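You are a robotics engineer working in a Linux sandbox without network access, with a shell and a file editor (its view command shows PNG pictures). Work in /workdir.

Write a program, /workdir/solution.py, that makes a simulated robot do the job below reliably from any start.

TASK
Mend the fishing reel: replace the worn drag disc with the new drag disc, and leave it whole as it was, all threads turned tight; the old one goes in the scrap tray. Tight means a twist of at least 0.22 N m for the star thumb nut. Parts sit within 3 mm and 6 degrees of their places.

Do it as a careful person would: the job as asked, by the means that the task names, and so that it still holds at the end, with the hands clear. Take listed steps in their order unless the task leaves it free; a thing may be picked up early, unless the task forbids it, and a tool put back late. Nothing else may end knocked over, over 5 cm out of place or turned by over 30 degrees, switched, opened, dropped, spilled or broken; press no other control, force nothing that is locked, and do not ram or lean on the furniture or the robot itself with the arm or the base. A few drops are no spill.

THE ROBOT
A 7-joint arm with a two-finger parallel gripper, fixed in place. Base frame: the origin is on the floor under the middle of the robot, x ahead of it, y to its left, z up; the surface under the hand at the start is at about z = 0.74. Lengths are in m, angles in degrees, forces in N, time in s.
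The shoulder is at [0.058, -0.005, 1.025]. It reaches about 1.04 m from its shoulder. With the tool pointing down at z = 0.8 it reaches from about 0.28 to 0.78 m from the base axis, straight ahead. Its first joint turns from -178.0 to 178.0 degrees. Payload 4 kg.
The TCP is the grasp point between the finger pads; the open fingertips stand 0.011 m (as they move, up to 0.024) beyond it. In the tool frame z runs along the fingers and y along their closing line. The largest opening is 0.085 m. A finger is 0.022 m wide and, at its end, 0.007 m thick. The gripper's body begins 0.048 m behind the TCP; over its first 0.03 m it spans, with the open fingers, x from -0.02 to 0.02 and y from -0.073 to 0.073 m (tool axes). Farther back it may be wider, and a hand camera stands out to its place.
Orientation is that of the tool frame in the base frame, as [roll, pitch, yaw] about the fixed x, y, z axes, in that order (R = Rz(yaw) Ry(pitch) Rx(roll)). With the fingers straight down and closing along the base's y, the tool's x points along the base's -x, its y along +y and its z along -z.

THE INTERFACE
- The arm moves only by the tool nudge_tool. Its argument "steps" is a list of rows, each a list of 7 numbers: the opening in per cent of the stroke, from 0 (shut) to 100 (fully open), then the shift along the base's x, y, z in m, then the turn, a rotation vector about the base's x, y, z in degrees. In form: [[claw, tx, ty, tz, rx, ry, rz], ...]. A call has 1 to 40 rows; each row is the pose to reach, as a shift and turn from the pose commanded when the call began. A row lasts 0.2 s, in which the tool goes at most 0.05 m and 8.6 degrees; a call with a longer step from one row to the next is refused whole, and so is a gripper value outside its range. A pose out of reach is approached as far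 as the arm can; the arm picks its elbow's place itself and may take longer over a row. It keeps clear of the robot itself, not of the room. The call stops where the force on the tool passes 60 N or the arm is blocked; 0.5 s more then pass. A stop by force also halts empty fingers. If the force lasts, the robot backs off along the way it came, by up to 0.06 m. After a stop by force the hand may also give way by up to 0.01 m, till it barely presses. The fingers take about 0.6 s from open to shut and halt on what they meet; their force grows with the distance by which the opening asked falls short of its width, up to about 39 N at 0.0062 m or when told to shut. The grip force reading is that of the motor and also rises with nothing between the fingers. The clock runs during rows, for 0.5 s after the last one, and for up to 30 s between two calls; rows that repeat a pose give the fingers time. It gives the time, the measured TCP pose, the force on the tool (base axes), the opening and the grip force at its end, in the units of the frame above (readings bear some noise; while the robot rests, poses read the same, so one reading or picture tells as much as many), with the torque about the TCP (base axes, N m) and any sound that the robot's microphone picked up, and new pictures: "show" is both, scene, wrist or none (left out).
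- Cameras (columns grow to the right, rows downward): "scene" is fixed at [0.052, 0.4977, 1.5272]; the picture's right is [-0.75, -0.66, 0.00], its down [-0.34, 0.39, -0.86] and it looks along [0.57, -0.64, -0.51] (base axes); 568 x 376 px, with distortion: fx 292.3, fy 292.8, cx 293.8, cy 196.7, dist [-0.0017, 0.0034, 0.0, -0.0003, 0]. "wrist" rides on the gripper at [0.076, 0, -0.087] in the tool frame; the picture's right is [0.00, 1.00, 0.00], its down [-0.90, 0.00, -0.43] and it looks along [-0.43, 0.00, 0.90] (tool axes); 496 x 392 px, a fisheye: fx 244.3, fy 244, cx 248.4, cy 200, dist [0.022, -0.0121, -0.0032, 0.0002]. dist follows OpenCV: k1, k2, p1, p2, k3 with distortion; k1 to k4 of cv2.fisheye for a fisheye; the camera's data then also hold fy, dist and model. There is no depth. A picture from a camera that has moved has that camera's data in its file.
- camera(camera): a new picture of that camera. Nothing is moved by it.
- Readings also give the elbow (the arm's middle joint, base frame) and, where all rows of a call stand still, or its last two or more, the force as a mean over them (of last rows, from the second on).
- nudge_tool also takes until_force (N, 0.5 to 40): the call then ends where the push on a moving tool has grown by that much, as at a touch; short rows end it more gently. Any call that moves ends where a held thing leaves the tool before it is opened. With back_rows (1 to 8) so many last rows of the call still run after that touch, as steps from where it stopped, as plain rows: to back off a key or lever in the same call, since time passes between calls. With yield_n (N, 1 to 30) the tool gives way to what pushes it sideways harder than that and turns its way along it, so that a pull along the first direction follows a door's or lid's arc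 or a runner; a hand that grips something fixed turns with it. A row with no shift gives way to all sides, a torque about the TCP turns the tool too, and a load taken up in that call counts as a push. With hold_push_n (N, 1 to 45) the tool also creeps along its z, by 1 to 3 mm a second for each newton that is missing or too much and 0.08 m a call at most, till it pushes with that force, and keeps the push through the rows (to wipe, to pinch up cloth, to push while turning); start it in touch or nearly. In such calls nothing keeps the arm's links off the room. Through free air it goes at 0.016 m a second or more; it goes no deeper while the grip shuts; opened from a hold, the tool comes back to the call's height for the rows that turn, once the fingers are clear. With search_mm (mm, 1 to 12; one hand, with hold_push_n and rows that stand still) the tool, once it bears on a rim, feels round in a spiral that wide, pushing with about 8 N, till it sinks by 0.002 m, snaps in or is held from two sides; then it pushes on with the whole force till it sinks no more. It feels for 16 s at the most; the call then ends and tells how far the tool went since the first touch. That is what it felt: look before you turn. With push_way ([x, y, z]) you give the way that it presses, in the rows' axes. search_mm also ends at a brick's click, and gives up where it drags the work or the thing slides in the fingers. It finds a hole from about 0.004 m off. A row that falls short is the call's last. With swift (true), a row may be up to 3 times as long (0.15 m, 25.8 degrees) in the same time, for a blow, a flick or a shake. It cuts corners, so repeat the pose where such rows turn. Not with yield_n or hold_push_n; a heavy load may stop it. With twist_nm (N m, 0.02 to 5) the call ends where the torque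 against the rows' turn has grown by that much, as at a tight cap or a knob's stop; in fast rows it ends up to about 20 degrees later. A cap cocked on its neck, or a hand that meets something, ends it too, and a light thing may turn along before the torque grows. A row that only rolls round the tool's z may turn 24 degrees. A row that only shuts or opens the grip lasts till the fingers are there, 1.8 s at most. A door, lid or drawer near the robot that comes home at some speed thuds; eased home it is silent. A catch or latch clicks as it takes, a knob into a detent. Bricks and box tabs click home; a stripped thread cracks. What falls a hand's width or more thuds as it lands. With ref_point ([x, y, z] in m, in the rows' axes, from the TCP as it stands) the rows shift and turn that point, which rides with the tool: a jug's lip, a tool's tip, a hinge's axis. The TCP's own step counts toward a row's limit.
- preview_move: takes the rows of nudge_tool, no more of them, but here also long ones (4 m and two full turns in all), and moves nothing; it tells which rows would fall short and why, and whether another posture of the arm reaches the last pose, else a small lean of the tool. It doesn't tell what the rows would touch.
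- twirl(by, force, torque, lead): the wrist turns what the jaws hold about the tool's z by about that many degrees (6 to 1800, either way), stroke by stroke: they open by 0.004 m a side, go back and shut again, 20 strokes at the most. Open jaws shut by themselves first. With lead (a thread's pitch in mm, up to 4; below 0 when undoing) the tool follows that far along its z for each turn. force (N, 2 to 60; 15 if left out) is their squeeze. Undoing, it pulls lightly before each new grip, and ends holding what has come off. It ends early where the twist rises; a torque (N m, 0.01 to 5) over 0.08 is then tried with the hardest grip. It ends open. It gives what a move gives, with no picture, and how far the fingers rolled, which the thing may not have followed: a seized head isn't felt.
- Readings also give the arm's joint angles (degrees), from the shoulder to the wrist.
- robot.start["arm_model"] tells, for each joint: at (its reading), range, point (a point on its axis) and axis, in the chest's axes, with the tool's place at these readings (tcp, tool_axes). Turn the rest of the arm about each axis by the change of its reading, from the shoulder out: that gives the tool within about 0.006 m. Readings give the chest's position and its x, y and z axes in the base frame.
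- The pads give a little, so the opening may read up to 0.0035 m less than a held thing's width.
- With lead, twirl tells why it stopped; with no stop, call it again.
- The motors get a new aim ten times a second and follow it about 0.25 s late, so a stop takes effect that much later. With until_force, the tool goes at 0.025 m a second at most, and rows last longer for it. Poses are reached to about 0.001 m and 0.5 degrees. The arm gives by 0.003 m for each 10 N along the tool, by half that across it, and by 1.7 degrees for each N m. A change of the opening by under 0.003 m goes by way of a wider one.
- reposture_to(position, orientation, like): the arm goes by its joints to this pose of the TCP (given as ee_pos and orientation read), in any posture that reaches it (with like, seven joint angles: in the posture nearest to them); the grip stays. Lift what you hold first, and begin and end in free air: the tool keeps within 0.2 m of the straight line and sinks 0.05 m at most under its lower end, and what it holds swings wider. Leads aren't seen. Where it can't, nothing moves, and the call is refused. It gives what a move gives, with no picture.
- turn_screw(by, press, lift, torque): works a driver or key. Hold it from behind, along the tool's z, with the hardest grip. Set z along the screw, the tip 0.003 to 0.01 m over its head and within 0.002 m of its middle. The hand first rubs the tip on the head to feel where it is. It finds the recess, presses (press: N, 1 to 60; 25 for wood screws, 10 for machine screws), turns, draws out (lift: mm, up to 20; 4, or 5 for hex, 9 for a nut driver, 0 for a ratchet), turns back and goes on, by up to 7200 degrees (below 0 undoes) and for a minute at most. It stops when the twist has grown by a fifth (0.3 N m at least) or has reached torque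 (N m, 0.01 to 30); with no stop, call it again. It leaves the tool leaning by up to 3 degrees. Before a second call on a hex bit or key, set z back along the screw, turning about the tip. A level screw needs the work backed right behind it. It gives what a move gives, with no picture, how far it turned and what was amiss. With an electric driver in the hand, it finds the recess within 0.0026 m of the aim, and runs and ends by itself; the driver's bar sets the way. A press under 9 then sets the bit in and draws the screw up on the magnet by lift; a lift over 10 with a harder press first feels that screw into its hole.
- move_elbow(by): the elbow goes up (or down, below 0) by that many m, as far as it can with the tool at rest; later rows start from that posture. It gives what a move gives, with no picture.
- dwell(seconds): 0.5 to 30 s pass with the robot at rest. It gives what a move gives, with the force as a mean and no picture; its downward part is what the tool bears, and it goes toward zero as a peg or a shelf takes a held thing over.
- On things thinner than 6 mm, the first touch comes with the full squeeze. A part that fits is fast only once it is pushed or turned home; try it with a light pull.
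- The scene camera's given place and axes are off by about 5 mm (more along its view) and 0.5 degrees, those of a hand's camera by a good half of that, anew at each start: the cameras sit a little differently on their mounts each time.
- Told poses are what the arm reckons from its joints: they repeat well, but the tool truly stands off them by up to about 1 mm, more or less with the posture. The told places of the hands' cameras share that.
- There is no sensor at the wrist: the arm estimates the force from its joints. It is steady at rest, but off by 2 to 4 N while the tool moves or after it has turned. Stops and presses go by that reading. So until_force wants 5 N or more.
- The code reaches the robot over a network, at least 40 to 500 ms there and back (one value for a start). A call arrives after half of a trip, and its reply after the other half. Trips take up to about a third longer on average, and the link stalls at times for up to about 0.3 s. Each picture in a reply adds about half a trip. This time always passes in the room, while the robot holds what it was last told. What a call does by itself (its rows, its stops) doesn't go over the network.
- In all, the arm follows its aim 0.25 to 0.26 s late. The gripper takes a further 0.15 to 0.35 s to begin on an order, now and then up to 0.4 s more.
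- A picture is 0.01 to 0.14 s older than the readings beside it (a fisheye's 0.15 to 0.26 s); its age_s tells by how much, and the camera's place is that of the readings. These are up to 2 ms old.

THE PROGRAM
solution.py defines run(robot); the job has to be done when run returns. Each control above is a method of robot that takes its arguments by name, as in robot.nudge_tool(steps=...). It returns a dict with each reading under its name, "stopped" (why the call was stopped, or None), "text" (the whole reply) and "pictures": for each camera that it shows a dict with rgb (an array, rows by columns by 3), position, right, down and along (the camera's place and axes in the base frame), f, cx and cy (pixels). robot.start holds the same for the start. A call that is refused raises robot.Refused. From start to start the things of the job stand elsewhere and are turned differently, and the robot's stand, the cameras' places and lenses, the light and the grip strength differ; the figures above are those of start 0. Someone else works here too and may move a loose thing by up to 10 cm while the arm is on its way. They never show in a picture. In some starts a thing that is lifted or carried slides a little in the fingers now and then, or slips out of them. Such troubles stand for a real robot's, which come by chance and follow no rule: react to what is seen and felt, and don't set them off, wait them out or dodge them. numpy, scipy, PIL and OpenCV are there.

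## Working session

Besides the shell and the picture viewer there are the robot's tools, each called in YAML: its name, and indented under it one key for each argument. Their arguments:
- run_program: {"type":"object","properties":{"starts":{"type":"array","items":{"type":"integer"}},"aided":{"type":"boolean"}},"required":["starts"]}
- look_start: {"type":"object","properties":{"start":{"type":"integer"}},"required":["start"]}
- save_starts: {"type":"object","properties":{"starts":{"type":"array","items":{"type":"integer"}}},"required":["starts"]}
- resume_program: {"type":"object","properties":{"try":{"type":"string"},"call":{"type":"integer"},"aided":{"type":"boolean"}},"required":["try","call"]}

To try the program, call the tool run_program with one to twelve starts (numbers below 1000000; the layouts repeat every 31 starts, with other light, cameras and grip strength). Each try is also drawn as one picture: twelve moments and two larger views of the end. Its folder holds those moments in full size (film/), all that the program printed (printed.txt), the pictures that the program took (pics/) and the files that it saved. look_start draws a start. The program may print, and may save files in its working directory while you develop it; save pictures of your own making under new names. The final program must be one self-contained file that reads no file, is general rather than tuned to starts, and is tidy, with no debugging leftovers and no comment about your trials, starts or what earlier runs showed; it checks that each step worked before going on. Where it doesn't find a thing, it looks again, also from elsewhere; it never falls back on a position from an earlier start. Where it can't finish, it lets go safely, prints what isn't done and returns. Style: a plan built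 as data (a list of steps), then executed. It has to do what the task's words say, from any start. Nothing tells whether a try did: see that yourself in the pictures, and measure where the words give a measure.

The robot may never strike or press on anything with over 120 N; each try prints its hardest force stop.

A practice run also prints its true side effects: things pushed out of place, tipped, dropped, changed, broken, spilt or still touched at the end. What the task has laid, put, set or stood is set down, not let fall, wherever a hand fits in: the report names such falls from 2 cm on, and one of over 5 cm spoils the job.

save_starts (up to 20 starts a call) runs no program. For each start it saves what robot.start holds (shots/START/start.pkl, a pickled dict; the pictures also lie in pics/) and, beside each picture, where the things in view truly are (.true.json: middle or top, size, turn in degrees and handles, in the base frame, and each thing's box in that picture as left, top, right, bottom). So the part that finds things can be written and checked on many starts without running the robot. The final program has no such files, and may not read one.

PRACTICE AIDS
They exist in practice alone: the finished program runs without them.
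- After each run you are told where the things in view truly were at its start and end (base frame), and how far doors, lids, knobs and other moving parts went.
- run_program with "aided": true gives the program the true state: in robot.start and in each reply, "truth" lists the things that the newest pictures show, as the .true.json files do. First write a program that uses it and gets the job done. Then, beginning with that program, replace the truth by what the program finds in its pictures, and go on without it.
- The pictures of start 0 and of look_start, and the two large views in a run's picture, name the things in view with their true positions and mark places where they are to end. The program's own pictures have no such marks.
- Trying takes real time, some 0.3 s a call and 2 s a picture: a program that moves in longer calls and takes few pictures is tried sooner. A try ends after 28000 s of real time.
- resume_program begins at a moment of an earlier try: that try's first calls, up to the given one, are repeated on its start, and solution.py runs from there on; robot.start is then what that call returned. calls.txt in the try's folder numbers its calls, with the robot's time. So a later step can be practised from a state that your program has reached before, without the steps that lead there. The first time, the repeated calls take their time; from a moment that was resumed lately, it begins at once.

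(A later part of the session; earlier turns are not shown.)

run_program:
  starts: [31013,62014,93015,124016,155017,186018,217019,248020,279021,310022,341023,372024]

```text
start 31013: the program ran to its end; ended at 814 s after 418 calls; force stops 0; side effects: none; picture: runs/048_start31013/film.png
truly, at the start (base frame, m): reel spool middle [0.56, -0.03, 0.799], turned -90.0 degrees; new drag disc middle [0.58, 0.135, 0.744], turned 148.0 degrees; pressure plate middle [0.56, -0.03, 0.826], turned -90.0 degrees; star thumb nut middle [0.56, -0.03, 0.839], turned -90.0 degrees; spindle cap middle [0.56, -0.03, 0.856], turned -90.0 degrees; worn drag disc middle [0.56, -0.03, 0.815], turned -90.0 degrees; reel scrap top [0.456, -0.239, 0.744], turned -72.0 degrees; scrap tray middle [0.456, -0.239, 0.751], turned -72.0 degrees
truly, at the end (base frame, m): reel spool middle [0.56, -0.03, 0.799], turned -90.0 degrees; new drag disc middle [0.561, -0.03, 0.815], turned 146.0 degrees; pressure plate middle [0.561, -0.03, 0.826], turned -90.0 degrees; star thumb nut middle [0.56, -0.03, 0.839], turned -162.0 degrees; spindle cap middle [0.56, -0.03, 0.856], turned -90.0 degrees; worn drag disc middle [0.458, -0.238, 0.748], turned -90.0 degrees; reel scrap top [0.456, -0.239, 0.744], turned -72.0 degrees; scrap tray middle [0.456, -0.239, 0.751], turned -72.0 degrees
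The reel is mended, with its nut tight at about 0.88 N m, and the worn disc lies in the scrap tray.

start 62014: the program ran to its end; ended at 773 s after 395 calls; force stops 0; side effects: none; picture: runs/048_start62014/film.png
truly, at the start (base frame, m): reel spool middle [0.558, 0.375, 0.799], turned -45.0 degrees; new drag disc middle [0.376, 0.468, 0.744], turned 4.0 degrees; pressure plate middle [0.558, 0.375, 0.826], turned -45.0 degrees; star thumb nut middle [0.558, 0.375, 0.839], turned -45.0 degrees; spindle cap middle [0.558, 0.375, 0.856], turned -45.0 degrees; worn drag disc middle [0.558, 0.375, 0.815], turned -45.0 degrees; reel scrap top [0.574, 0.175, 0.744], turned -71.0 degrees; coil pin middle [0.219, 0.651, 0.768], turned -45.0 degrees; scrap tray middle [0.574, 0.175, 0.751], turned -71.0 degrees; mosquito coil middle [0.275, 0.707, 0.778], turned -45.0 degrees; coil rest middle [0.251, 0.682, 0.761], turned -45.0 degrees
truly, at the end (base frame, m): reel spool middle [0.558, 0.375, 0.799], turned -45.0 degrees; new drag disc middle [0.559, 0.375, 0.815], turned 10.0 degrees; pressure plate middle [0.559, 0.375, 0.826], turned -45.0 degrees; star thumb nut middle [0.558, 0.375, 0.839], turned -119.0 degrees; spindle cap middle [0.558, 0.375, 0.856], turned -45.0 degrees; worn drag disc middle [0.577, 0.177, 0.748], turned -45.0 degrees; reel scrap top [0.574, 0.175, 0.744], turned -71.0 degrees; scrap tray middle [0.574, 0.175, 0.751], turned -71.0 degrees
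The reel is mended, with its nut tight at about 0.81 N m, and the worn disc lies in the scrap tray.

start 93015: the program ran to its end; ended at 868 s after 385 calls; force stops 0; side effects: none; picture: runs/048_start93015/film.png
truly, at the start (base frame, m): reel spool middle [0.558, 0.375, 0.799], turned -45.0 degrees; new drag disc middle [0.421, 0.343, 0.744], turned -28.0 degrees; pressure plate middle [0.558, 0.375, 0.826], turned -45.0 degrees; star thumb nut middle [0.558, 0.375, 0.839], turned -45.0 degrees; spindle cap middle [0.558, 0.375, 0.856], turned -45.0 degrees; worn drag disc middle [0.558, 0.375, 0.815], turned -45.0 degrees; reel scrap top [0.533, 0.204, 0.744], turned -82.0 degrees; scrap tray middle [0.533, 0.204, 0.751], turned -82.0 degrees
truly, at the end (base frame, m): reel spool middle [0.558, 0.375, 0.799], turned -45.0 degrees; new drag disc middle [0.558, 0.375, 0.815], turned -28.0 degrees; pressure plate middle [0.559, 0.375, 0.826], turned -45.0 degrees; star thumb nut middle [0.558, 0.375, 0.839], turned 2.0 degrees; spindle cap middle [0.558, 0.375, 0.856], turned -45.0 degrees; worn drag disc middle [0.534, 0.205, 0.748], turned -77.0 degrees; reel scrap top [0.533, 0.204, 0.744], turned -82.0 degrees; scrap tray middle [0.533, 0.204, 0.751], turned -82.0 degrees
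The reel is mended, with its nut tight at about 0.82 N m, and the worn disc lies in the scrap tray.

start 124016: the program ran to its end; ended at 910 s after 409 calls; force stops 0; side effects: none; picture: runs/048_start124016/film.png
truly, at the start (base frame, m): reel spool middle [0.523, 0.41, 0.799], turned -45.0 degrees; new drag disc middle [0.461, 0.546, 0.744], turned -34.0 degrees; pressure plate middle [0.523, 0.41, 0.826], turned -45.0 degrees; star thumb nut middle [0.523, 0.41, 0.839], turned -45.0 degrees; spindle cap middle [0.523, 0.41, 0.856], turned -45.0 degrees; worn drag disc middle [0.523, 0.41, 0.815], turned -45.0 degrees; reel scrap top [0.505, 0.225, 0.744], turned -28.0 degrees
truly, at the end (base frame, m): reel spool middle [0.523, 0.41, 0.799], turned -45.0 degrees; new drag disc middle [0.523, 0.411, 0.815], turned -34.0 degrees; pressure plate middle [0.523, 0.411, 0.826], turned -45.0 degrees; star thumb nut middle [0.523, 0.41, 0.839], turned -111.0 degrees; spindle cap middle [0.523, 0.41, 0.856], turned -46.0 degrees; worn drag disc middle [0.507, 0.227, 0.748], turned -45.0 degrees; reel scrap top [0.505, 0.225, 0.744], turned -28.0 degrees; scrap tray middle [0.505, 0.225, 0.751], turned -28.0 degrees
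The reel is mended, with its nut tight at about 0.66 N m, and the worn disc lies in the scrap tray.

start 155017: the program ran to its end; ended at 868 s after 382 calls; force stops 0; side effects: none; picture: runs/048_start155017/film.png
truly, at the start (base frame, m): reel spool middle [0.71, -0.13, 0.799], turned -90.0 degrees; new drag disc middle [0.637, 0.0, 0.744], turned -151.0 degrees; pressure plate middle [0.71, -0.13, 0.826], turned -90.0 degrees; star thumb nut middle [0.71, -0.13, 0.839], turned -90.0 degrees; spindle cap middle [0.71, -0.13, 0.856], turned -90.0 degrees; worn drag disc middle [0.71, -0.13, 0.815], turned -90.0 degrees; reel scrap top [0.577, -0.201, 0.744], turned -66.0 degrees; scrap tray middle [0.577, -0.201, 0.751], turned -66.0 degrees
truly, at the end (base frame, m): reel spool middle [0.71, -0.13, 0.799], turned -90.0 degrees; new drag disc middle [0.71, -0.13, 0.815], turned -151.0 degrees; pressure plate middle [0.711, -0.13, 0.826], turned -90.0 degrees; star thumb nut middle [0.71, -0.13, 0.839], turned -157.0 degrees; spindle cap middle [0.71, -0.13, 0.856], turned -90.0 degrees; worn drag disc middle [0.578, -0.202, 0.748], turned -89.0 degrees; reel scrap top [0.577, -0.201, 0.744], turned -66.0 degrees; scrap tray middle [0.577, -0.201, 0.751], turned -66.0 degrees
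The reel is mended, with its nut tight at about 0.64 N m, and the worn disc lies in the scrap tray.

start 186018: the program ran to its end; ended at 936 s after 437 calls; force stops 0; side effects: none; picture: runs/048_start186018/film.png
truly, at the start (base frame, m): reel spool middle [0.56, -0.13, 0.799], turned -90.0 degrees; new drag disc middle [0.635, -0.019, 0.744], turned 33.0 degrees; pressure plate middle [0.56, -0.13, 0.826], turned -90.0 degrees; star thumb nut middle [0.56, -0.13, 0.839], turned -90.0 degrees; spindle cap middle [0.56, -0.13, 0.856], turned -90.0 degrees; worn drag disc middle [0.56, -0.13, 0.815], turned -90.0 degrees; reel scrap top [0.487, -0.291, 0.744], turned -118.0 degrees; scrap tray middle [0.487, -0.291, 0.751], turned -118.0 degrees
truly, at the end (base frame, m): reel spool middle [0.56, -0.13, 0.799], turned -90.0 degrees; new drag disc middle [0.56, -0.131, 0.815], turned -28.0 degrees; pressure plate middle [0.56, -0.13, 0.826], turned -91.0 degrees; star thumb nut middle [0.56, -0.13, 0.839], turned -44.0 degrees; spindle cap middle [0.56, -0.13, 0.856], turned -105.0 degrees; worn drag disc middle [0.488, -0.292, 0.748], turned -90.0 degrees; reel scrap top [0.487, -0.291, 0.744], turned -118.0 degrees; scrap tray middle [0.487, -0.291, 0.751], turned -118.0 degrees
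The reel is mended, with its nut tight at about 0.88 N m, and the worn disc lies in the scrap tray.

start 217019: the program ran to its end; ended at 843 s after 441 calls; force stops 0; side effects: none; picture: runs/048_start217019/film.png
truly, at the start (base frame, m): reel spool middle [0.558, 0.375, 0.799], turned -45.0 degrees; new drag disc middle [0.456, 0.52, 0.744], turned -16.0 degrees; pressure plate middle [0.558, 0.375, 0.826], turned -45.0 degrees; star thumb nut middle [0.558, 0.375, 0.839], turned -45.0 degrees; spindle cap middle [0.558, 0.375, 0.856], turned -45.0 degrees; worn drag disc middle [0.558, 0.375, 0.815], turned -45.0 degrees; reel scrap top [0.667, 0.164, 0.744], turned -55.0 degrees
truly, at the end (base frame, m): reel spool middle [0.558, 0.375, 0.799], turned -45.0 degrees; new drag disc middle [0.559, 0.375, 0.815], turned -17.0 degrees; pressure plate middle [0.559, 0.375, 0.826], turned -46.0 degrees; star thumb nut middle [0.558, 0.375, 0.839], turned -125.0 degrees; spindle cap middle [0.558, 0.375, 0.856], turned -45.0 degrees; worn drag disc middle [0.669, 0.165, 0.748], turned -46.0 degrees; reel scrap top [0.667, 0.164, 0.744], turned -55.0 degrees; scrap tray middle [0.667, 0.164, 0.751], turned -55.0 degrees
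Trouble in the step 'put the pressure plate back': the fingers missed the pressure plate
The reel is mended, with its nut tight at about 1.03 N m, and the worn disc lies in the scrap tray.

start 248020: the program ran to its end; ended at 955 s after 424 calls; force stops 0; side effects: none; picture: runs/048_start248020/film.png
truly, at the start (base frame, m): reel spool middle [0.558, 0.375, 0.799], turned -45.0 degrees; new drag disc middle [0.454, 0.457, 0.744], turned -173.0 degrees; pressure plate middle [0.558, 0.375, 0.826], turned -45.0 degrees; star thumb nut middle [0.558, 0.375, 0.839], turned -45.0 degrees; spindle cap middle [0.558, 0.375, 0.856], turned -45.0 degrees; worn drag disc middle [0.558, 0.375, 0.815], turned -45.0 degrees; reel scrap top [0.428, 0.308, 0.744], turned -151.0 degrees; scrap tray middle [0.428, 0.308, 0.751], turned -151.0 degrees
truly, at the end (base frame, m): reel spool middle [0.558, 0.375, 0.799], turned -45.0 degrees; new drag disc middle [0.559, 0.375, 0.815], turned -140.0 degrees; pressure plate middle [0.559, 0.376, 0.826], turned -45.0 degrees; star thumb nut middle [0.558, 0.375, 0.839], turned 2.0 degrees; spindle cap middle [0.558, 0.375, 0.856], turned -45.0 degrees; worn drag disc middle [0.429, 0.309, 0.748], turned 0.0 degrees; reel scrap top [0.428, 0.308, 0.744], turned -151.0 degrees; scrap tray middle [0.428, 0.308, 0.751], turned -151.0 degrees
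The reel is mended, with its nut tight at about 0.90 N m, and the worn disc lies in the scrap tray.

start 279021: the program ran to its end; ended at 872 s after 416 calls; force stops 0; side effects: none; picture: runs/048_start279021/film.png
truly, at the start (base frame, m): reel spool middle [0.594, 0.34, 0.799], turned -45.0 degrees; new drag disc middle [0.417, 0.29, 0.744], turned -8.0 degrees; pressure plate middle [0.594, 0.34, 0.826], turned -45.0 degrees; star thumb nut middle [0.594, 0.34, 0.839], turned -45.0 degrees; spindle cap middle [0.594, 0.34, 0.856], turned -45.0 degrees; worn drag disc middle [0.594, 0.34, 0.815], turned -45.0 degrees; reel scrap top [0.563, 0.178, 0.744], turned -70.0 degrees
truly, at the end (base frame, m): reel spool middle [0.594, 0.34, 0.799], turned -45.0 degrees; new drag disc middle [0.594, 0.34, 0.815], turned -9.0 degrees; pressure plate middle [0.594, 0.34, 0.826], turned -36.0 degrees; star thumb nut middle [0.594, 0.34, 0.839], turned -173.0 degrees; spindle cap middle [0.594, 0.34, 0.856], turned -44.0 degrees; worn drag disc middle [0.564, 0.179, 0.748], turned -45.0 degrees; reel scrap top [0.563, 0.178, 0.744], turned -70.0 degrees; scrap tray middle [0.563, 0.178, 0.751], turned -70.0 degrees
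Trouble in the step 'lift the pressure plate off and set it aside': the pressure plate slipped out of the fingers
Trouble in the step 'put the pressure plate back': the fingers missed the pressure plate
The reel is mended, with its nut tight at about 0.65 N m, and the worn disc lies in the scrap tray.

start 310022: the program ran to its end; ended at 841 s after 420 calls; force stops 0; side effects: none; picture: runs/048_start310022/film.png
truly, at the start (base frame, m): reel spool middle [0.558, 0.375, 0.799], turned -45.0 degrees; new drag disc middle [0.395, 0.36, 0.744], turned 178.0 degrees; pressure plate middle [0.558, 0.375, 0.826], turned -45.0 degrees; star thumb nut middle [0.558, 0.375, 0.839], turned -45.0 degrees; spindle cap middle [0.558, 0.375, 0.856], turned -45.0 degrees; worn drag disc middle [0.558, 0.375, 0.815], turned -45.0 degrees; reel scrap top [0.535, 0.217, 0.744], turned -46.0 degrees
truly, at the end (base frame, m): reel spool middle [0.558, 0.375, 0.799], turned -45.0 degrees; new drag disc middle [0.559, 0.375, 0.815], turned 178.0 degrees; pressure plate middle [0.559, 0.374, 0.826], turned -47.0 degrees; star thumb nut middle [0.558, 0.375, 0.839], turned -118.0 degrees; spindle cap middle [0.558, 0.375, 0.856], turned -44.0 degrees; worn drag disc middle [0.537, 0.218, 0.748], turned -45.0 degrees; reel scrap top [0.535, 0.217, 0.744], turned -46.0 degrees; scrap tray middle [0.535, 0.217, 0.751], turned -46.0 degrees
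Trouble in the step 'lift the pressure plate off and set it aside': the pressure plate slipped out of the fingers
The reel is mended, with its nut tight at about 0.79 N m, and the worn disc lies in the scrap tray.

start 341023: the program ran to its end; ended at 922 s after 405 calls; force stops 0; side effects: none; picture: runs/048_start341023/film.png
truly, at the start (base frame, m): reel spool middle [0.18, 0.61, 0.799], turned 0.0 degrees; new drag disc middle [0.056, 0.642, 0.744], turned -172.0 degrees; pressure plate middle [0.18, 0.61, 0.826], turned 0.0 degrees; star thumb nut middle [0.18, 0.61, 0.839], turned 0.0 degrees; spindle cap middle [0.18, 0.61, 0.856], turned 0.0 degrees; reel scrap top [0.421, 0.557, 0.744], turned 40.0 degrees
truly, at the end (base frame, m): reel spool middle [0.18, 0.61, 0.799], turned 0.0 degrees; new drag disc middle [0.18, 0.611, 0.815], turned 172.0 degrees; pressure plate middle [0.179, 0.61, 0.826], turned 0.0 degrees; star thumb nut middle [0.18, 0.61, 0.839], turned -69.0 degrees; spindle cap middle [0.18, 0.61, 0.856], turned 0.0 degrees; worn drag disc middle [0.42, 0.558, 0.748], turned 15.0 degrees; reel scrap top [0.421, 0.557, 0.744], turned 40.0 degrees; scrap tray middle [0.421, 0.557, 0.751], turned 40.0 degrees
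The reel is mended, with its nut tight at about 0.65 N m, and the worn disc lies in the scrap tray.

start 372024: the program ran to its end; ended at 825 s after 391 calls; force stops 0; side effects: none; picture: runs/048_start372024/film.png
truly, at the start (base frame, m): reel spool middle [0.56, -0.03, 0.799], turned -90.0 degrees; new drag disc middle [0.476, 0.091, 0.744], turned -103.0 degrees; pressure plate middle [0.56, -0.03, 0.826], turned -90.0 degrees; star thumb nut middle [0.56, -0.03, 0.839], turned -90.0 degrees; spindle cap middle [0.56, -0.03, 0.856], turned -90.0 degrees; worn drag disc middle [0.56, -0.03, 0.815], turned -90.0 degrees; reel scrap top [0.585, -0.261, 0.744], turned -111.0 degrees; coil pin middle [0.515, 0.405, 0.768], turned -90.0 degrees
truly, at the end (base frame, m): reel spool middle [0.56, -0.03, 0.799], turned -90.0 degrees; new drag disc middle [0.561, -0.03, 0.815], turned -107.0 degrees; pressure plate middle [0.559, -0.03, 0.826], turned -94.0 degrees; star thumb nut middle [0.56, -0.03, 0.839], turned -163.0 degrees; spindle cap middle [0.56, -0.03, 0.856], turned -90.0 degrees; worn drag disc middle [0.587, -0.261, 0.748], turned -90.0 degrees; reel scrap top [0.585, -0.261, 0.744], turned -111.0 degrees; scrap tray middle [0.585, -0.261, 0.751], turned -111.0 degrees
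The reel is mended, with its nut tight at about 0.88 N m, and the worn disc lies in the scrap tray.
```

run_program:
  starts: [403025,434026,465027,496028,527029,558030,589000,620007,651017,682020,713011,744029]

```text
start 403025: the program ran to its end; ended at 950 s after 412 calls; force stops 0; side effects: none; picture: runs/049_start403025/film.png
truly, at the start (base frame, m): reel spool middle [0.558, 0.446, 0.799], turned -45.0 degrees; new drag disc middle [0.404, 0.356, 0.744], turned 75.0 degrees; pressure plate middle [0.558, 0.446, 0.826], turned -45.0 degrees; star thumb nut middle [0.558, 0.446, 0.839], turned -45.0 degrees; spindle cap middle [0.558, 0.446, 0.856], turned -45.0 degrees; worn drag disc middle [0.558, 0.446, 0.815], turned -45.0 degrees; reel scrap top [0.592, 0.252, 0.744], turned -72.0 degrees
truly, at the end (base frame, m): reel spool middle [0.559, 0.446, 0.799], turned -45.0 degrees; new drag disc middle [0.558, 0.445, 0.815], turned 80.0 degrees; pressure plate middle [0.559, 0.446, 0.826], turned -45.0 degrees; star thumb nut middle [0.558, 0.446, 0.839], turned -111.0 degrees; spindle cap middle [0.558, 0.446, 0.856], turned -45.0 degrees; worn drag disc middle [0.593, 0.253, 0.748], turned -45.0 degrees; reel scrap top [0.592, 0.252, 0.744], turned -72.0 degrees; scrap tray middle [0.592, 0.252, 0.751], turned -72.0 degrees
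Trouble in the step 'put the star thumb nut back and turn it tight': the fingers missed the star thumb nut
The reel is mended, with its nut tight at about 0.64 N m, and the worn disc lies in the scrap tray.

start 434026: the program ran to its end; ended at 863 s after 380 calls; force stops 0; side effects: none; picture: runs/049_start434026/film.png
truly, at the start (base frame, m): reel spool middle [0.488, 0.446, 0.799], turned -45.0 degrees; new drag disc middle [0.356, 0.492, 0.744], turned 45.0 degrees; pressure plate middle [0.488, 0.446, 0.826], turned -45.0 degrees; star thumb nut middle [0.488, 0.446, 0.839], turned -45.0 degrees; spindle cap middle [0.488, 0.446, 0.856], turned -45.0 degrees; worn drag disc middle [0.488, 0.446, 0.815], turned -45.0 degrees; reel scrap top [0.599, 0.291, 0.744], turned -38.0 degrees
truly, at the end (base frame, m): reel spool middle [0.488, 0.446, 0.799], turned -45.0 degrees; new drag disc middle [0.488, 0.446, 0.815], turned 45.0 degrees; pressure plate middle [0.488, 0.446, 0.826], turned -46.0 degrees; star thumb nut middle [0.488, 0.446, 0.839], turned -175.0 degrees; spindle cap middle [0.488, 0.446, 0.856], turned -45.0 degrees; worn drag disc middle [0.601, 0.293, 0.748], turned -45.0 degrees; reel scrap top [0.599, 0.291, 0.744], turned -38.0 degrees; scrap tray middle [0.599, 0.291, 0.751], turned -38.0 degrees
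The reel is mended, with its nut tight at about 0.75 N m, and the worn disc lies in the scrap tray.

start 465027: the program ran to its end; ended at 792 s after 389 calls; force stops 0; side effects: none; picture: runs/049_start465027/film.png
truly, at the start (base frame, m): reel spool middle [0.558, 0.446, 0.799], turned -45.0 degrees; new drag disc middle [0.466, 0.417, 0.744], turned -121.0 degrees; pressure plate middle [0.558, 0.446, 0.826], turned -45.0 degrees; star thumb nut middle [0.558, 0.446, 0.839], turned -45.0 degrees; spindle cap middle [0.558, 0.446, 0.856], turned -45.0 degrees; worn drag disc middle [0.558, 0.446, 0.815], turned -45.0 degrees; reel scrap top [0.518, 0.277, 0.744], turned -70.0 degrees; coil pin middle [0.219, 0.721, 0.768], turned -45.0 degrees
truly, at the end (base frame, m): reel spool middle [0.558, 0.446, 0.799], turned -45.0 degrees; new drag disc middle [0.558, 0.446, 0.815], turned -121.0 degrees; pressure plate middle [0.558, 0.446, 0.826], turned -45.0 degrees; star thumb nut middle [0.558, 0.446, 0.839], turned -112.0 degrees; spindle cap middle [0.558, 0.446, 0.856], turned -45.0 degrees; worn drag disc middle [0.52, 0.278, 0.748], turned -45.0 degrees; reel scrap top [0.518, 0.277, 0.744], turned -70.0 degrees; scrap tray middle [0.518, 0.277, 0.751], turned -70.0 degrees
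The reel is mended, with its nut tight at about 0.70 N m, and the worn disc lies in the scrap tray.

start 496028: the program ran to its end; ended at 951 s after 427 calls; force stops 0; side effects: none; picture: runs/049_start496028/film.png
truly, at the start (base frame, m): reel spool middle [0.558, 0.375, 0.799], turned -45.0 degrees; new drag disc middle [0.383, 0.38, 0.744], turned 148.0 degrees; pressure plate middle [0.558, 0.375, 0.826], turned -45.0 degrees; star thumb nut middle [0.558, 0.375, 0.839], turned -45.0 degrees; spindle cap middle [0.558, 0.375, 0.856], turned -45.0 degrees; worn drag disc middle [0.558, 0.375, 0.815], turned -45.0 degrees; reel scrap top [0.679, 0.201, 0.744], turned -23.0 degrees
truly, at the end (base frame, m): reel spool middle [0.558, 0.375, 0.799], turned -45.0 degrees; new drag disc middle [0.558, 0.374, 0.815], turned 152.0 degrees; pressure plate middle [0.559, 0.376, 0.826], turned -45.0 degrees; star thumb nut middle [0.558, 0.375, 0.839], turned -110.0 degrees; spindle cap middle [0.558, 0.375, 0.856], turned -45.0 degrees; worn drag disc middle [0.679, 0.202, 0.748], turned -44.0 degrees; reel scrap top [0.679, 0.201, 0.744], turned -23.0 degrees; scrap tray middle [0.679, 0.201, 0.751], turned -23.0 degrees
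The reel is mended, with its nut tight at about 0.67 N m, and the worn disc lies in the scrap tray.

start 527029: the program ran to its end; ended at 968 s after 446 calls; force stops 0; side effects: none; picture: runs/049_start527029/film.png
truly, at the start (base frame, m): reel spool middle [0.629, 0.304, 0.799], turned -45.0 degrees; new drag disc middle [0.504, 0.413, 0.744], turned 176.0 degrees; pressure plate middle [0.629, 0.304, 0.826], turned -45.0 degrees; star thumb nut middle [0.629, 0.304, 0.839], turned -45.0 degrees; spindle cap middle [0.629, 0.304, 0.856], turned -45.0 degrees; worn drag disc middle [0.629, 0.304, 0.815], turned -45.0 degrees; reel scrap top [0.756, 0.122, 0.744], turned -48.0 degrees
truly, at the end (base frame, m): reel spool middle [0.629, 0.304, 0.799], turned -45.0 degrees; new drag disc middle [0.629, 0.305, 0.815], turned 176.0 degrees; pressure plate middle [0.629, 0.305, 0.826], turned -45.0 degrees; star thumb nut middle [0.629, 0.304, 0.839], turned -115.0 degrees; spindle cap middle [0.629, 0.304, 0.856], turned -45.0 degrees; worn drag disc middle [0.757, 0.124, 0.748], turned -30.0 degrees; reel scrap top [0.756, 0.122, 0.744], turned -48.0 degrees; scrap tray middle [0.756, 0.122, 0.751], turned -48.0 degrees
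The reel is mended, with its nut tight at about 0.66 N m, and the worn disc lies in the scrap tray.

start 558030: the program ran to its end; ended at 791 s after 391 calls; force stops 0; side effects: none; picture: runs/049_start558030/film.png
truly, at the start (base frame, m): reel spool middle [0.08, 0.61, 0.799], turned 0.0 degrees; new drag disc middle [0.102, 0.501, 0.744], turned 71.0 degrees; pressure plate middle [0.08, 0.61, 0.826], turned 0.0 degrees; star thumb nut middle [0.08, 0.61, 0.839], turned 0.0 degrees; spindle cap middle [0.08, 0.61, 0.856], turned 0.0 degrees; worn drag disc middle [0.08, 0.61, 0.815], turned 0.0 degrees; reel scrap top [0.26, 0.567, 0.744], turned -28.0 degrees
truly, at the end (base frame, m): reel spool middle [0.08, 0.61, 0.799], turned 0.0 degrees; new drag disc middle [0.079, 0.61, 0.815], turned 89.0 degrees; pressure plate middle [0.08, 0.61, 0.826], turned 0.0 degrees; star thumb nut middle [0.08, 0.61, 0.839], turned 49.0 degrees; spindle cap middle [0.08, 0.61, 0.856], turned 0.0 degrees; worn drag disc middle [0.26, 0.568, 0.748], turned -1.0 degrees; reel scrap top [0.26, 0.567, 0.744], turned -28.0 degrees; scrap tray middle [0.26, 0.567, 0.751], turned -28.0 degrees
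The reel is mended, with its nut tight at about 0.82 N m, and the worn disc lies in the scrap tray.

start 589000: the program ran to its end; ended at 1073 s after 555 calls; force stops 0; side effects: none; picture: runs/049_start589000/film.png
truly, at the start (base frame, m): reel spool middle [0.61, -0.08, 0.799], turned -90.0 degrees; new drag disc middle [0.483, 0.136, 0.744], turned -70.0 degrees; pressure plate middle [0.61, -0.08, 0.826], turned -90.0 degrees; star thumb nut middle [0.61, -0.08, 0.839], turned -90.0 degrees; spindle cap middle [0.61, -0.08, 0.856], turned -90.0 degrees; worn drag disc middle [0.61, -0.08, 0.815], turned -90.0 degrees; reel scrap top [0.624, -0.277, 0.744], turned -81.0 degrees
truly, at the end (base frame, m): reel spool middle [0.61, -0.08, 0.799], turned -90.0 degrees; new drag disc middle [0.61, -0.08, 0.815], turned -72.0 degrees; pressure plate middle [0.611, -0.08, 0.826], turned -91.0 degrees; star thumb nut middle [0.61, -0.08, 0.839], turned -161.0 degrees; spindle cap middle [0.61, -0.08, 0.856], turned 93.0 degrees; worn drag disc middle [0.626, -0.277, 0.748], turned -90.0 degrees; reel scrap top [0.624, -0.277, 0.744], turned -81.0 degrees; scrap tray middle [0.624, -0.277, 0.751], turned -81.0 degrees; reel leaflet middle [0.912, -0.214, 0.873], turned -89.0 degrees
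Trouble in the step 'put the spindle cap back and press it home': the spindle cap slipped out of the fingers
Trouble in the step 'put the spindle cap back and press it home': the spindle cap slipped out of the fingers
The reel is mended, with its nut tight at about 0.83 N m, and the worn disc lies in the scrap tray.

start 620007: the program ran to its end; ended at 1002 s after 409 calls; force stops 0; side effects: none; picture: runs/049_start620007/film.png
truly, at the start (base frame, m): reel spool middle [0.629, 0.375, 0.799], turned -45.0 degrees; new drag disc middle [0.487, 0.453, 0.744], turned 65.0 degrees; pressure plate middle [0.629, 0.375, 0.826], turned -45.0 degrees; star thumb nut middle [0.629, 0.375, 0.839], turned -45.0 degrees; spindle cap middle [0.629, 0.375, 0.856], turned -45.0 degrees; worn drag disc middle [0.629, 0.375, 0.815], turned -45.0 degrees; reel scrap top [0.686, 0.165, 0.744], turned -50.0 degrees; coil pin middle [0.29, 0.651, 0.768], turned -45.0 degrees
truly, at the end (base frame, m): reel spool middle [0.629, 0.375, 0.799], turned -45.0 degrees; new drag disc middle [0.63, 0.375, 0.815], turned 61.0 degrees; pressure plate middle [0.63, 0.374, 0.826], turned -45.0 degrees; star thumb nut middle [0.629, 0.375, 0.839], turned -176.0 degrees; spindle cap middle [0.629, 0.375, 0.856], turned -45.0 degrees; worn drag disc middle [0.688, 0.167, 0.748], turned -45.0 degrees; reel scrap top [0.686, 0.165, 0.744], turned -50.0 degrees; scrap tray middle [0.686, 0.165, 0.751], turned -50.0 degrees
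Trouble in the step 'put the new drag disc on': the fingers missed the new drag disc
The reel is mended, with its nut tight at about 0.73 N m, and the worn disc lies in the scrap tray.

start 651017: the program ran to its end; ended at 783 s after 384 calls; force stops 0; side effects: none; picture: runs/049_start651017/film.png
truly, at the start (base frame, m): reel spool middle [0.71, -0.13, 0.799], turned -90.0 degrees; new drag disc middle [0.637, 0.0, 0.744], turned -151.0 degrees; pressure plate middle [0.71, -0.13, 0.826], turned -90.0 degrees; star thumb nut middle [0.71, -0.13, 0.839], turned -90.0 degrees; spindle cap middle [0.71, -0.13, 0.856], turned -90.0 degrees; worn drag disc middle [0.71, -0.13, 0.815], turned -90.0 degrees; reel scrap top [0.577, -0.201, 0.744], turned -66.0 degrees; scrap tray middle [0.577, -0.201, 0.751], turned -66.0 degrees
truly, at the end (base frame, m): reel spool middle [0.71, -0.13, 0.799], turned -90.0 degrees; new drag disc middle [0.71, -0.131, 0.815], turned -150.0 degrees; pressure plate middle [0.71, -0.131, 0.826], turned -91.0 degrees; star thumb nut middle [0.71, -0.13, 0.839], turned -160.0 degrees; spindle cap middle [0.71, -0.13, 0.856], turned -90.0 degrees; worn drag disc middle [0.578, -0.202, 0.748], turned -90.0 degrees; reel scrap top [0.577, -0.201, 0.744], turned -66.0 degrees; scrap tray middle [0.577, -0.201, 0.751], turned -66.0 degrees
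The reel is mended, with its nut tight at about 0.57 N m, and the worn disc lies in the scrap tray.

start 682020: the program ran to its end; ended at 918 s after 442 calls; force stops 0; side effects: none; picture: runs/049_start682020/film.png
truly, at the start (base frame, m): reel spool middle [0.558, 0.375, 0.799], turned -45.0 degrees; new drag disc middle [0.454, 0.457, 0.744], turned -173.0 degrees; pressure plate middle [0.558, 0.375, 0.826], turned -45.0 degrees; star thumb nut middle [0.558, 0.375, 0.839], turned -45.0 degrees; spindle cap middle [0.558, 0.375, 0.856], turned -45.0 degrees; worn drag disc middle [0.558, 0.375, 0.815], turned -45.0 degrees; reel scrap top [0.428, 0.308, 0.744], turned -151.0 degrees; coil pin middle [0.219, 0.651, 0.768], turned -45.0 degrees; mosquito coil middle [0.275, 0.707, 0.778], turned -45.0 degrees; coil rest middle [0.251, 0.682, 0.761], turned -45.0 degrees; scrap tray middle [0.428, 0.308, 0.751], turned -151.0 degrees
truly, at the end (base frame, m): reel spool middle [0.558, 0.375, 0.799], turned -45.0 degrees; new drag disc middle [0.559, 0.375, 0.815], turned 169.0 degrees; pressure plate middle [0.559, 0.375, 0.826], turned -45.0 degrees; star thumb nut middle [0.558, 0.375, 0.839], turned -178.0 degrees; spindle cap middle [0.558, 0.375, 0.856], turned -46.0 degrees; worn drag disc middle [0.429, 0.31, 0.748], turned 0.0 degrees; reel scrap top [0.428, 0.308, 0.744], turned -151.0 degrees; scrap tray middle [0.428, 0.308, 0.751], turned -151.0 degrees
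Trouble in the step 'put the new drag disc on': the fingers missed the new drag disc
The reel is mended, with its nut tight at about 0.72 N m, and the worn disc lies in the scrap tray.

start 713011: the program ran to its end; ended at 953 s after 421 calls; force stops 0; side effects: none; picture: runs/049_start713011/film.png
truly, at the start (base frame, m): reel spool middle [0.18, 0.61, 0.799], turned 0.0 degrees; new drag disc middle [0.16, 0.524, 0.744], turned -57.0 degrees; pressure plate middle [0.18, 0.61, 0.826], turned 0.0 degrees; star thumb nut middle [0.18, 0.61, 0.839], turned 0.0 degrees; spindle cap middle [0.18, 0.61, 0.856], turned 0.0 degrees; reel scrap top [0.349, 0.48, 0.744], turned 13.0 degrees; coil pin middle [-0.255, 0.565, 0.768], turned 0.0 degrees
truly, at the end (base frame, m): reel spool middle [0.18, 0.61, 0.799], turned 0.0 degrees; new drag disc middle [0.181, 0.61, 0.815], turned 127.0 degrees; pressure plate middle [0.18, 0.611, 0.826], turned -1.0 degrees; star thumb nut middle [0.18, 0.61, 0.839], turned -68.0 degrees; spindle cap middle [0.18, 0.61, 0.856], turned 0.0 degrees; worn drag disc middle [0.35, 0.481, 0.748], turned 0.0 degrees; reel scrap top [0.349, 0.48, 0.744], turned 13.0 degrees; scrap tray middle [0.349, 0.48, 0.751], turned 13.0 degrees
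Trouble in the step 'put the pressure plate back': the fingers missed the pressure plate
The reel is mended, with its nut tight at about 0.69 N m, and the worn disc lies in the scrap tray.

start 744029: the program ran to its end; ended at 887 s after 453 calls; force stops 0; side effects: none; picture: runs/049_start744029/film.png
truly, at the start (base frame, m): reel spool middle [0.629, 0.304, 0.799], turned -45.0 degrees; new drag disc middle [0.504, 0.413, 0.744], turned 176.0 degrees; pressure plate middle [0.629, 0.304, 0.826], turned -45.0 degrees; star thumb nut middle [0.629, 0.304, 0.839], turned -45.0 degrees; spindle cap middle [0.629, 0.304, 0.856], turned -45.0 degrees; worn drag disc middle [0.629, 0.304, 0.815], turned -45.0 degrees; reel scrap top [0.756, 0.122, 0.744], turned -48.0 degrees
truly, at the end (base frame, m): reel spool middle [0.629, 0.304, 0.799], turned -45.0 degrees; new drag disc middle [0.63, 0.304, 0.815], turned 176.0 degrees; pressure plate middle [0.63, 0.304, 0.826], turned -45.0 degrees; star thumb nut middle [0.629, 0.304, 0.839], turned -113.0 degrees; spindle cap middle [0.629, 0.304, 0.856], turned 98.0 degrees; worn drag disc middle [0.757, 0.124, 0.748], turned -19.0 degrees; reel scrap top [0.756, 0.122, 0.744], turned -48.0 degrees; scrap tray middle [0.756, 0.122, 0.751], turned -48.0 degrees
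Trouble in the step 'put the spindle cap back and press it home': the spindle cap slipped out of the fingers
The reel is mended, with its nut tight at about 0.67 N m, and the worn disc lies in the scrap tray.
```

```bash
cd /workdir && cmp solution.py dev/final_v3.py && echo same && python -m py_compile solution.py && wc -l solution.py && ls runs | tail -40 && ls runs/*start589000*
```

```text
same
1567 solution.py
046_start1020
046_start1023
046_start129
046_start130
047_start1024
047_start1025
047_start1026
047_start1027
047_start1028
047_start1029
047_start1030
047_start1031
047_start1032
047_start1033
047_start1034
047_start1035
048_start124016
048_start155017
048_start186018
048_start217019
048_start248020
048_start279021
048_start310022
048_start31013
048_start341023
048_start372024
048_start62014
048_start93015
049_start403025
049_start434026
049_start465027
049_start496028
049_start527029
049_start558030
049_start589000
049_start620007
049_start651017
049_start682020
049_start713011
049_start744029
calls.txt
film
film.png
pics
printed.txt
solution.py
```

```bash
cd /workdir && grep -n -i -E "truth|open\(|pickle|imwrite|debug|trial|earlier run" solution.py; for d in $(ls -d runs/* | tail -36); do echo "== $d: $(tail -n 1 $d/printed.txt)"; done
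```

```text
257:        # An overexposed channel is in truth brighter than it reads, so a tone has two bounds.
461:                    trial = Pose.from_numbers(pose.numbers + scale * stride)
462:                    score = self.score(trial)
464:                        pose, best, improved = trial, score, True
685:    def is_open(self, thing, pose):
995:        in_the_open = outline.thing is not TRAY and self.table.is_open(outline.thing, pose)
1188:                                           or self.table.is_open(part, self.where[part])):
== runs/047_start1024: The reel is mended, with its nut tight at about 0.75 N m, and the worn disc lies in the scrap tray.
== runs/047_start1025: The reel is mended, with its nut tight at about 0.69 N m, and the worn disc lies in the scrap tray.
== runs/047_start1026: The reel is mended, with its nut tight at about 0.63 N m, and the worn disc lies in the scrap tray.
== runs/047_start1027: The reel is mended, with its nut tight at about 0.71 N m, and the worn disc lies in the scrap tray.
== runs/047_start1028: The reel is mended, with its nut tight at about 0.76 N m, and the worn disc lies in the scrap tray.
== runs/047_start1029: The reel is mended, with its nut tight at about 0.80 N m, and the worn disc lies in the scrap tray.
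== runs/047_start1030: The reel is mended, with its nut tight at about 0.70 N m, and the worn disc lies in the scrap tray.
== runs/047_start1031: The reel is mended, with its nut tight at about 0.84 N m, and the worn disc lies in the scrap tray.
== runs/047_start1032: The reel is mended, with its nut tight at about 0.83 N m, and the worn disc lies in the scrap tray.
== runs/047_start1033: The reel is mended, with its nut tight at about 0.66 N m, and the worn disc lies in the scrap tray.
== runs/047_start1034: The reel is mended, with its nut tight at about 0.70 N m, and the worn disc lies in the scrap tray.
== runs/047_start1035: The reel is mended, with its nut tight at about 0.61 N m, and the worn disc lies in the scrap tray.
== runs/048_start124016: The reel is mended, with its nut tight at about 0.66 N m, and the worn disc lies in the scrap tray.
== runs/048_start155017: The reel is mended, with its nut tight at about 0.64 N m, and the worn disc lies in the scrap tray.
== runs/048_start186018: The reel is mended, with its nut tight at about 0.88 N m, and the worn disc lies in the scrap tray.
== runs/048_start217019: The reel is mended, with its nut tight at about 1.03 N m, and the worn disc lies in the scrap tray.
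== runs/048_start248020: The reel is mended, with its nut tight at about 0.90 N m, and the worn disc lies in the scrap tray.
== runs/048_start279021: The reel is mended, with its nut tight at about 0.65 N m, and the worn disc lies in the scrap tray.
== runs/048_start310022: The reel is mended, with its nut tight at about 0.79 N m, and the worn disc lies in the scrap tray.
== runs/048_start31013: The reel is mended, with its nut tight at about 0.88 N m, and the worn disc lies in the scrap tray.
== runs/048_start341023: The reel is mended, with its nut tight at about 0.65 N m, and the worn disc lies in the scrap tray.
== runs/048_start372024: The reel is mended, with its nut tight at about 0.88 N m, and the worn disc lies in the scrap tray.
== runs/048_start62014: The reel is mended, with its nut tight at about 0.81 N m, and the worn disc lies in the scrap tray.
== runs/048_start93015: The reel is mended, with its nut tight at about 0.82 N m, and the worn disc lies in the scrap tray.
== runs/049_start403025: The reel is mended, with its nut tight at about 0.64 N m, and the worn disc lies in the scrap tray.
== runs/049_start434026: The reel is mended, with its nut tight at about 0.75 N m, and the worn disc lies in the scrap tray.
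== runs/049_start465027: The reel is mended, with its nut tight at about 0.70 N m, and the worn disc lies in the scrap tray.
== runs/049_start496028: The reel is mended, with its nut tight at about 0.67 N m, and the worn disc lies in the scrap tray.
== runs/049_start527029: The reel is mended, with its nut tight at about 0.66 N m, and the worn disc lies in the scrap tray.
== runs/049_start558030: The reel is mended, with its nut tight at about 0.82 N m, and the worn disc lies in the scrap tray.
== runs/049_start589000: The reel is mended, with its nut tight at about 0.83 N m, and the worn disc lies in the scrap tray.
== runs/049_start620007: The reel is mended, with its nut tight at about 0.73 N m, and the worn disc lies in the scrap tray.
== runs/049_start651017: The reel is mended, with its nut tight at about 0.57 N m, and the worn disc lies in the scrap tray.
== runs/049_start682020: The reel is mended, with its nut tight at about 0.72 N m, and the worn disc lies in the scrap tray.
== runs/049_start713011: The reel is mended, with its nut tight at about 0.69 N m, and the worn disc lies in the scrap tray.
== runs/049_start744029: The reel is mended, with its nut tight at about 0.67 N m, and the worn disc lies in the scrap tray.
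```

View /workdir/runs/049_start589000/film.png

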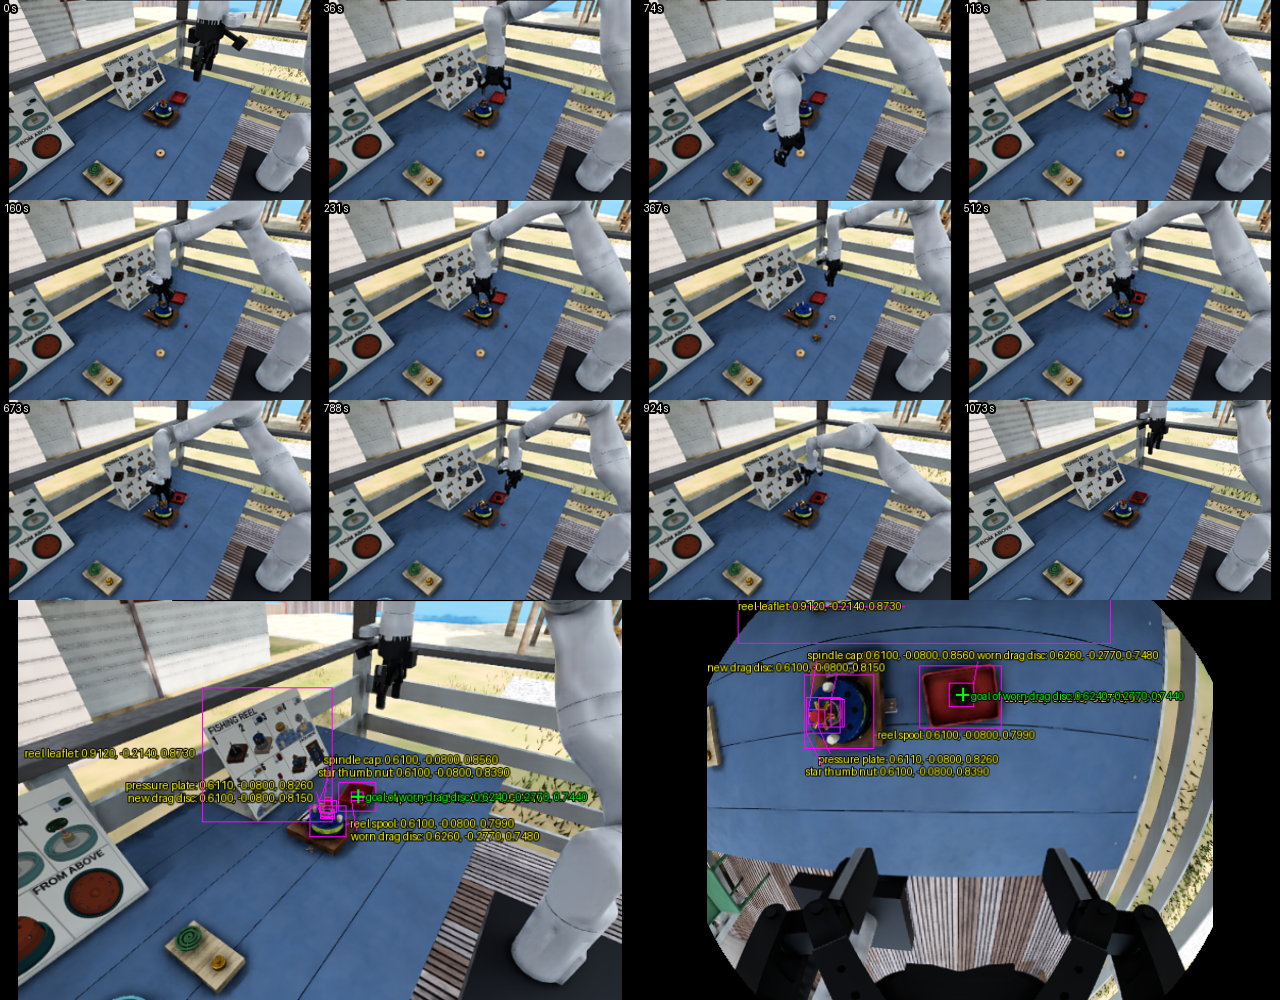

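```bash
cd /workdir && n=0; for d in $(ls -d runs/* | tail -36); do cmp -s $d/solution.py solution.py && n=$((n+1)); done; echo "same file in $n tries"; for d in $(ls -d runs/* | tail -36); do c=$(wc -l < $d/printed.txt); if [ $c -gt 1 ]; then echo "== $d"; head -n -1 $d/printed.txt; fi; done
```

```text
same file in 36 tries
== runs/047_start1026
Trouble in the step 'unscrew the star thumb nut and set it aside': the star thumb nut slipped out of the fingers
== runs/047_start1027
Trouble in the step 'unscrew the star thumb nut and set it aside': the star thumb nut slipped out of the fingers
Trouble in the step 'put the new drag disc on': the fingers missed the new drag disc
== runs/047_start1028
Trouble in the step 'put the pressure plate back': the pressure plate slipped out of the fingers
Trouble in the step 'put the star thumb nut back and turn it tight': the star thumb nut slipped out of the fingers
== runs/047_start1030
Trouble in the step 'lift the pressure plate off and set it aside': the pressure plate slipped out of the fingers
== runs/048_start217019
Trouble in the step 'put the pressure plate back': the fingers missed the pressure plate
== runs/048_start279021
Trouble in the step 'lift the pressure plate off and set it aside': the pressure plate slipped out of the fingers
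Trouble in the step 'put the pressure plate back': the fingers missed the pressure plate
== runs/048_start310022
Trouble in the step 'lift the pressure plate off and set it aside': the pressure plate slipped out of the fingers
== runs/049_start403025
Trouble in the step 'put the star thumb nut back and turn it tight': the fingers missed the star thumb nut
== runs/049_start589000
Trouble in the step 'put the spindle cap back and press it home': the spindle cap slipped out of the fingers
Trouble in the step 'put the spindle cap back and press it home': the spindle cap slipped out of the fingers
== runs/049_start620007
Trouble in the step 'put the new drag disc on': the fingers missed the new drag disc
== runs/049_start682020
Trouble in the step 'put the new drag disc on': the fingers missed the new drag disc
== runs/049_start713011
Trouble in the step 'put the pressure plate back': the fingers missed the pressure plate
== runs/049_start744029
Trouble in the step 'put the spindle cap back and press it home': the spindle cap slipped out of the fingers
```

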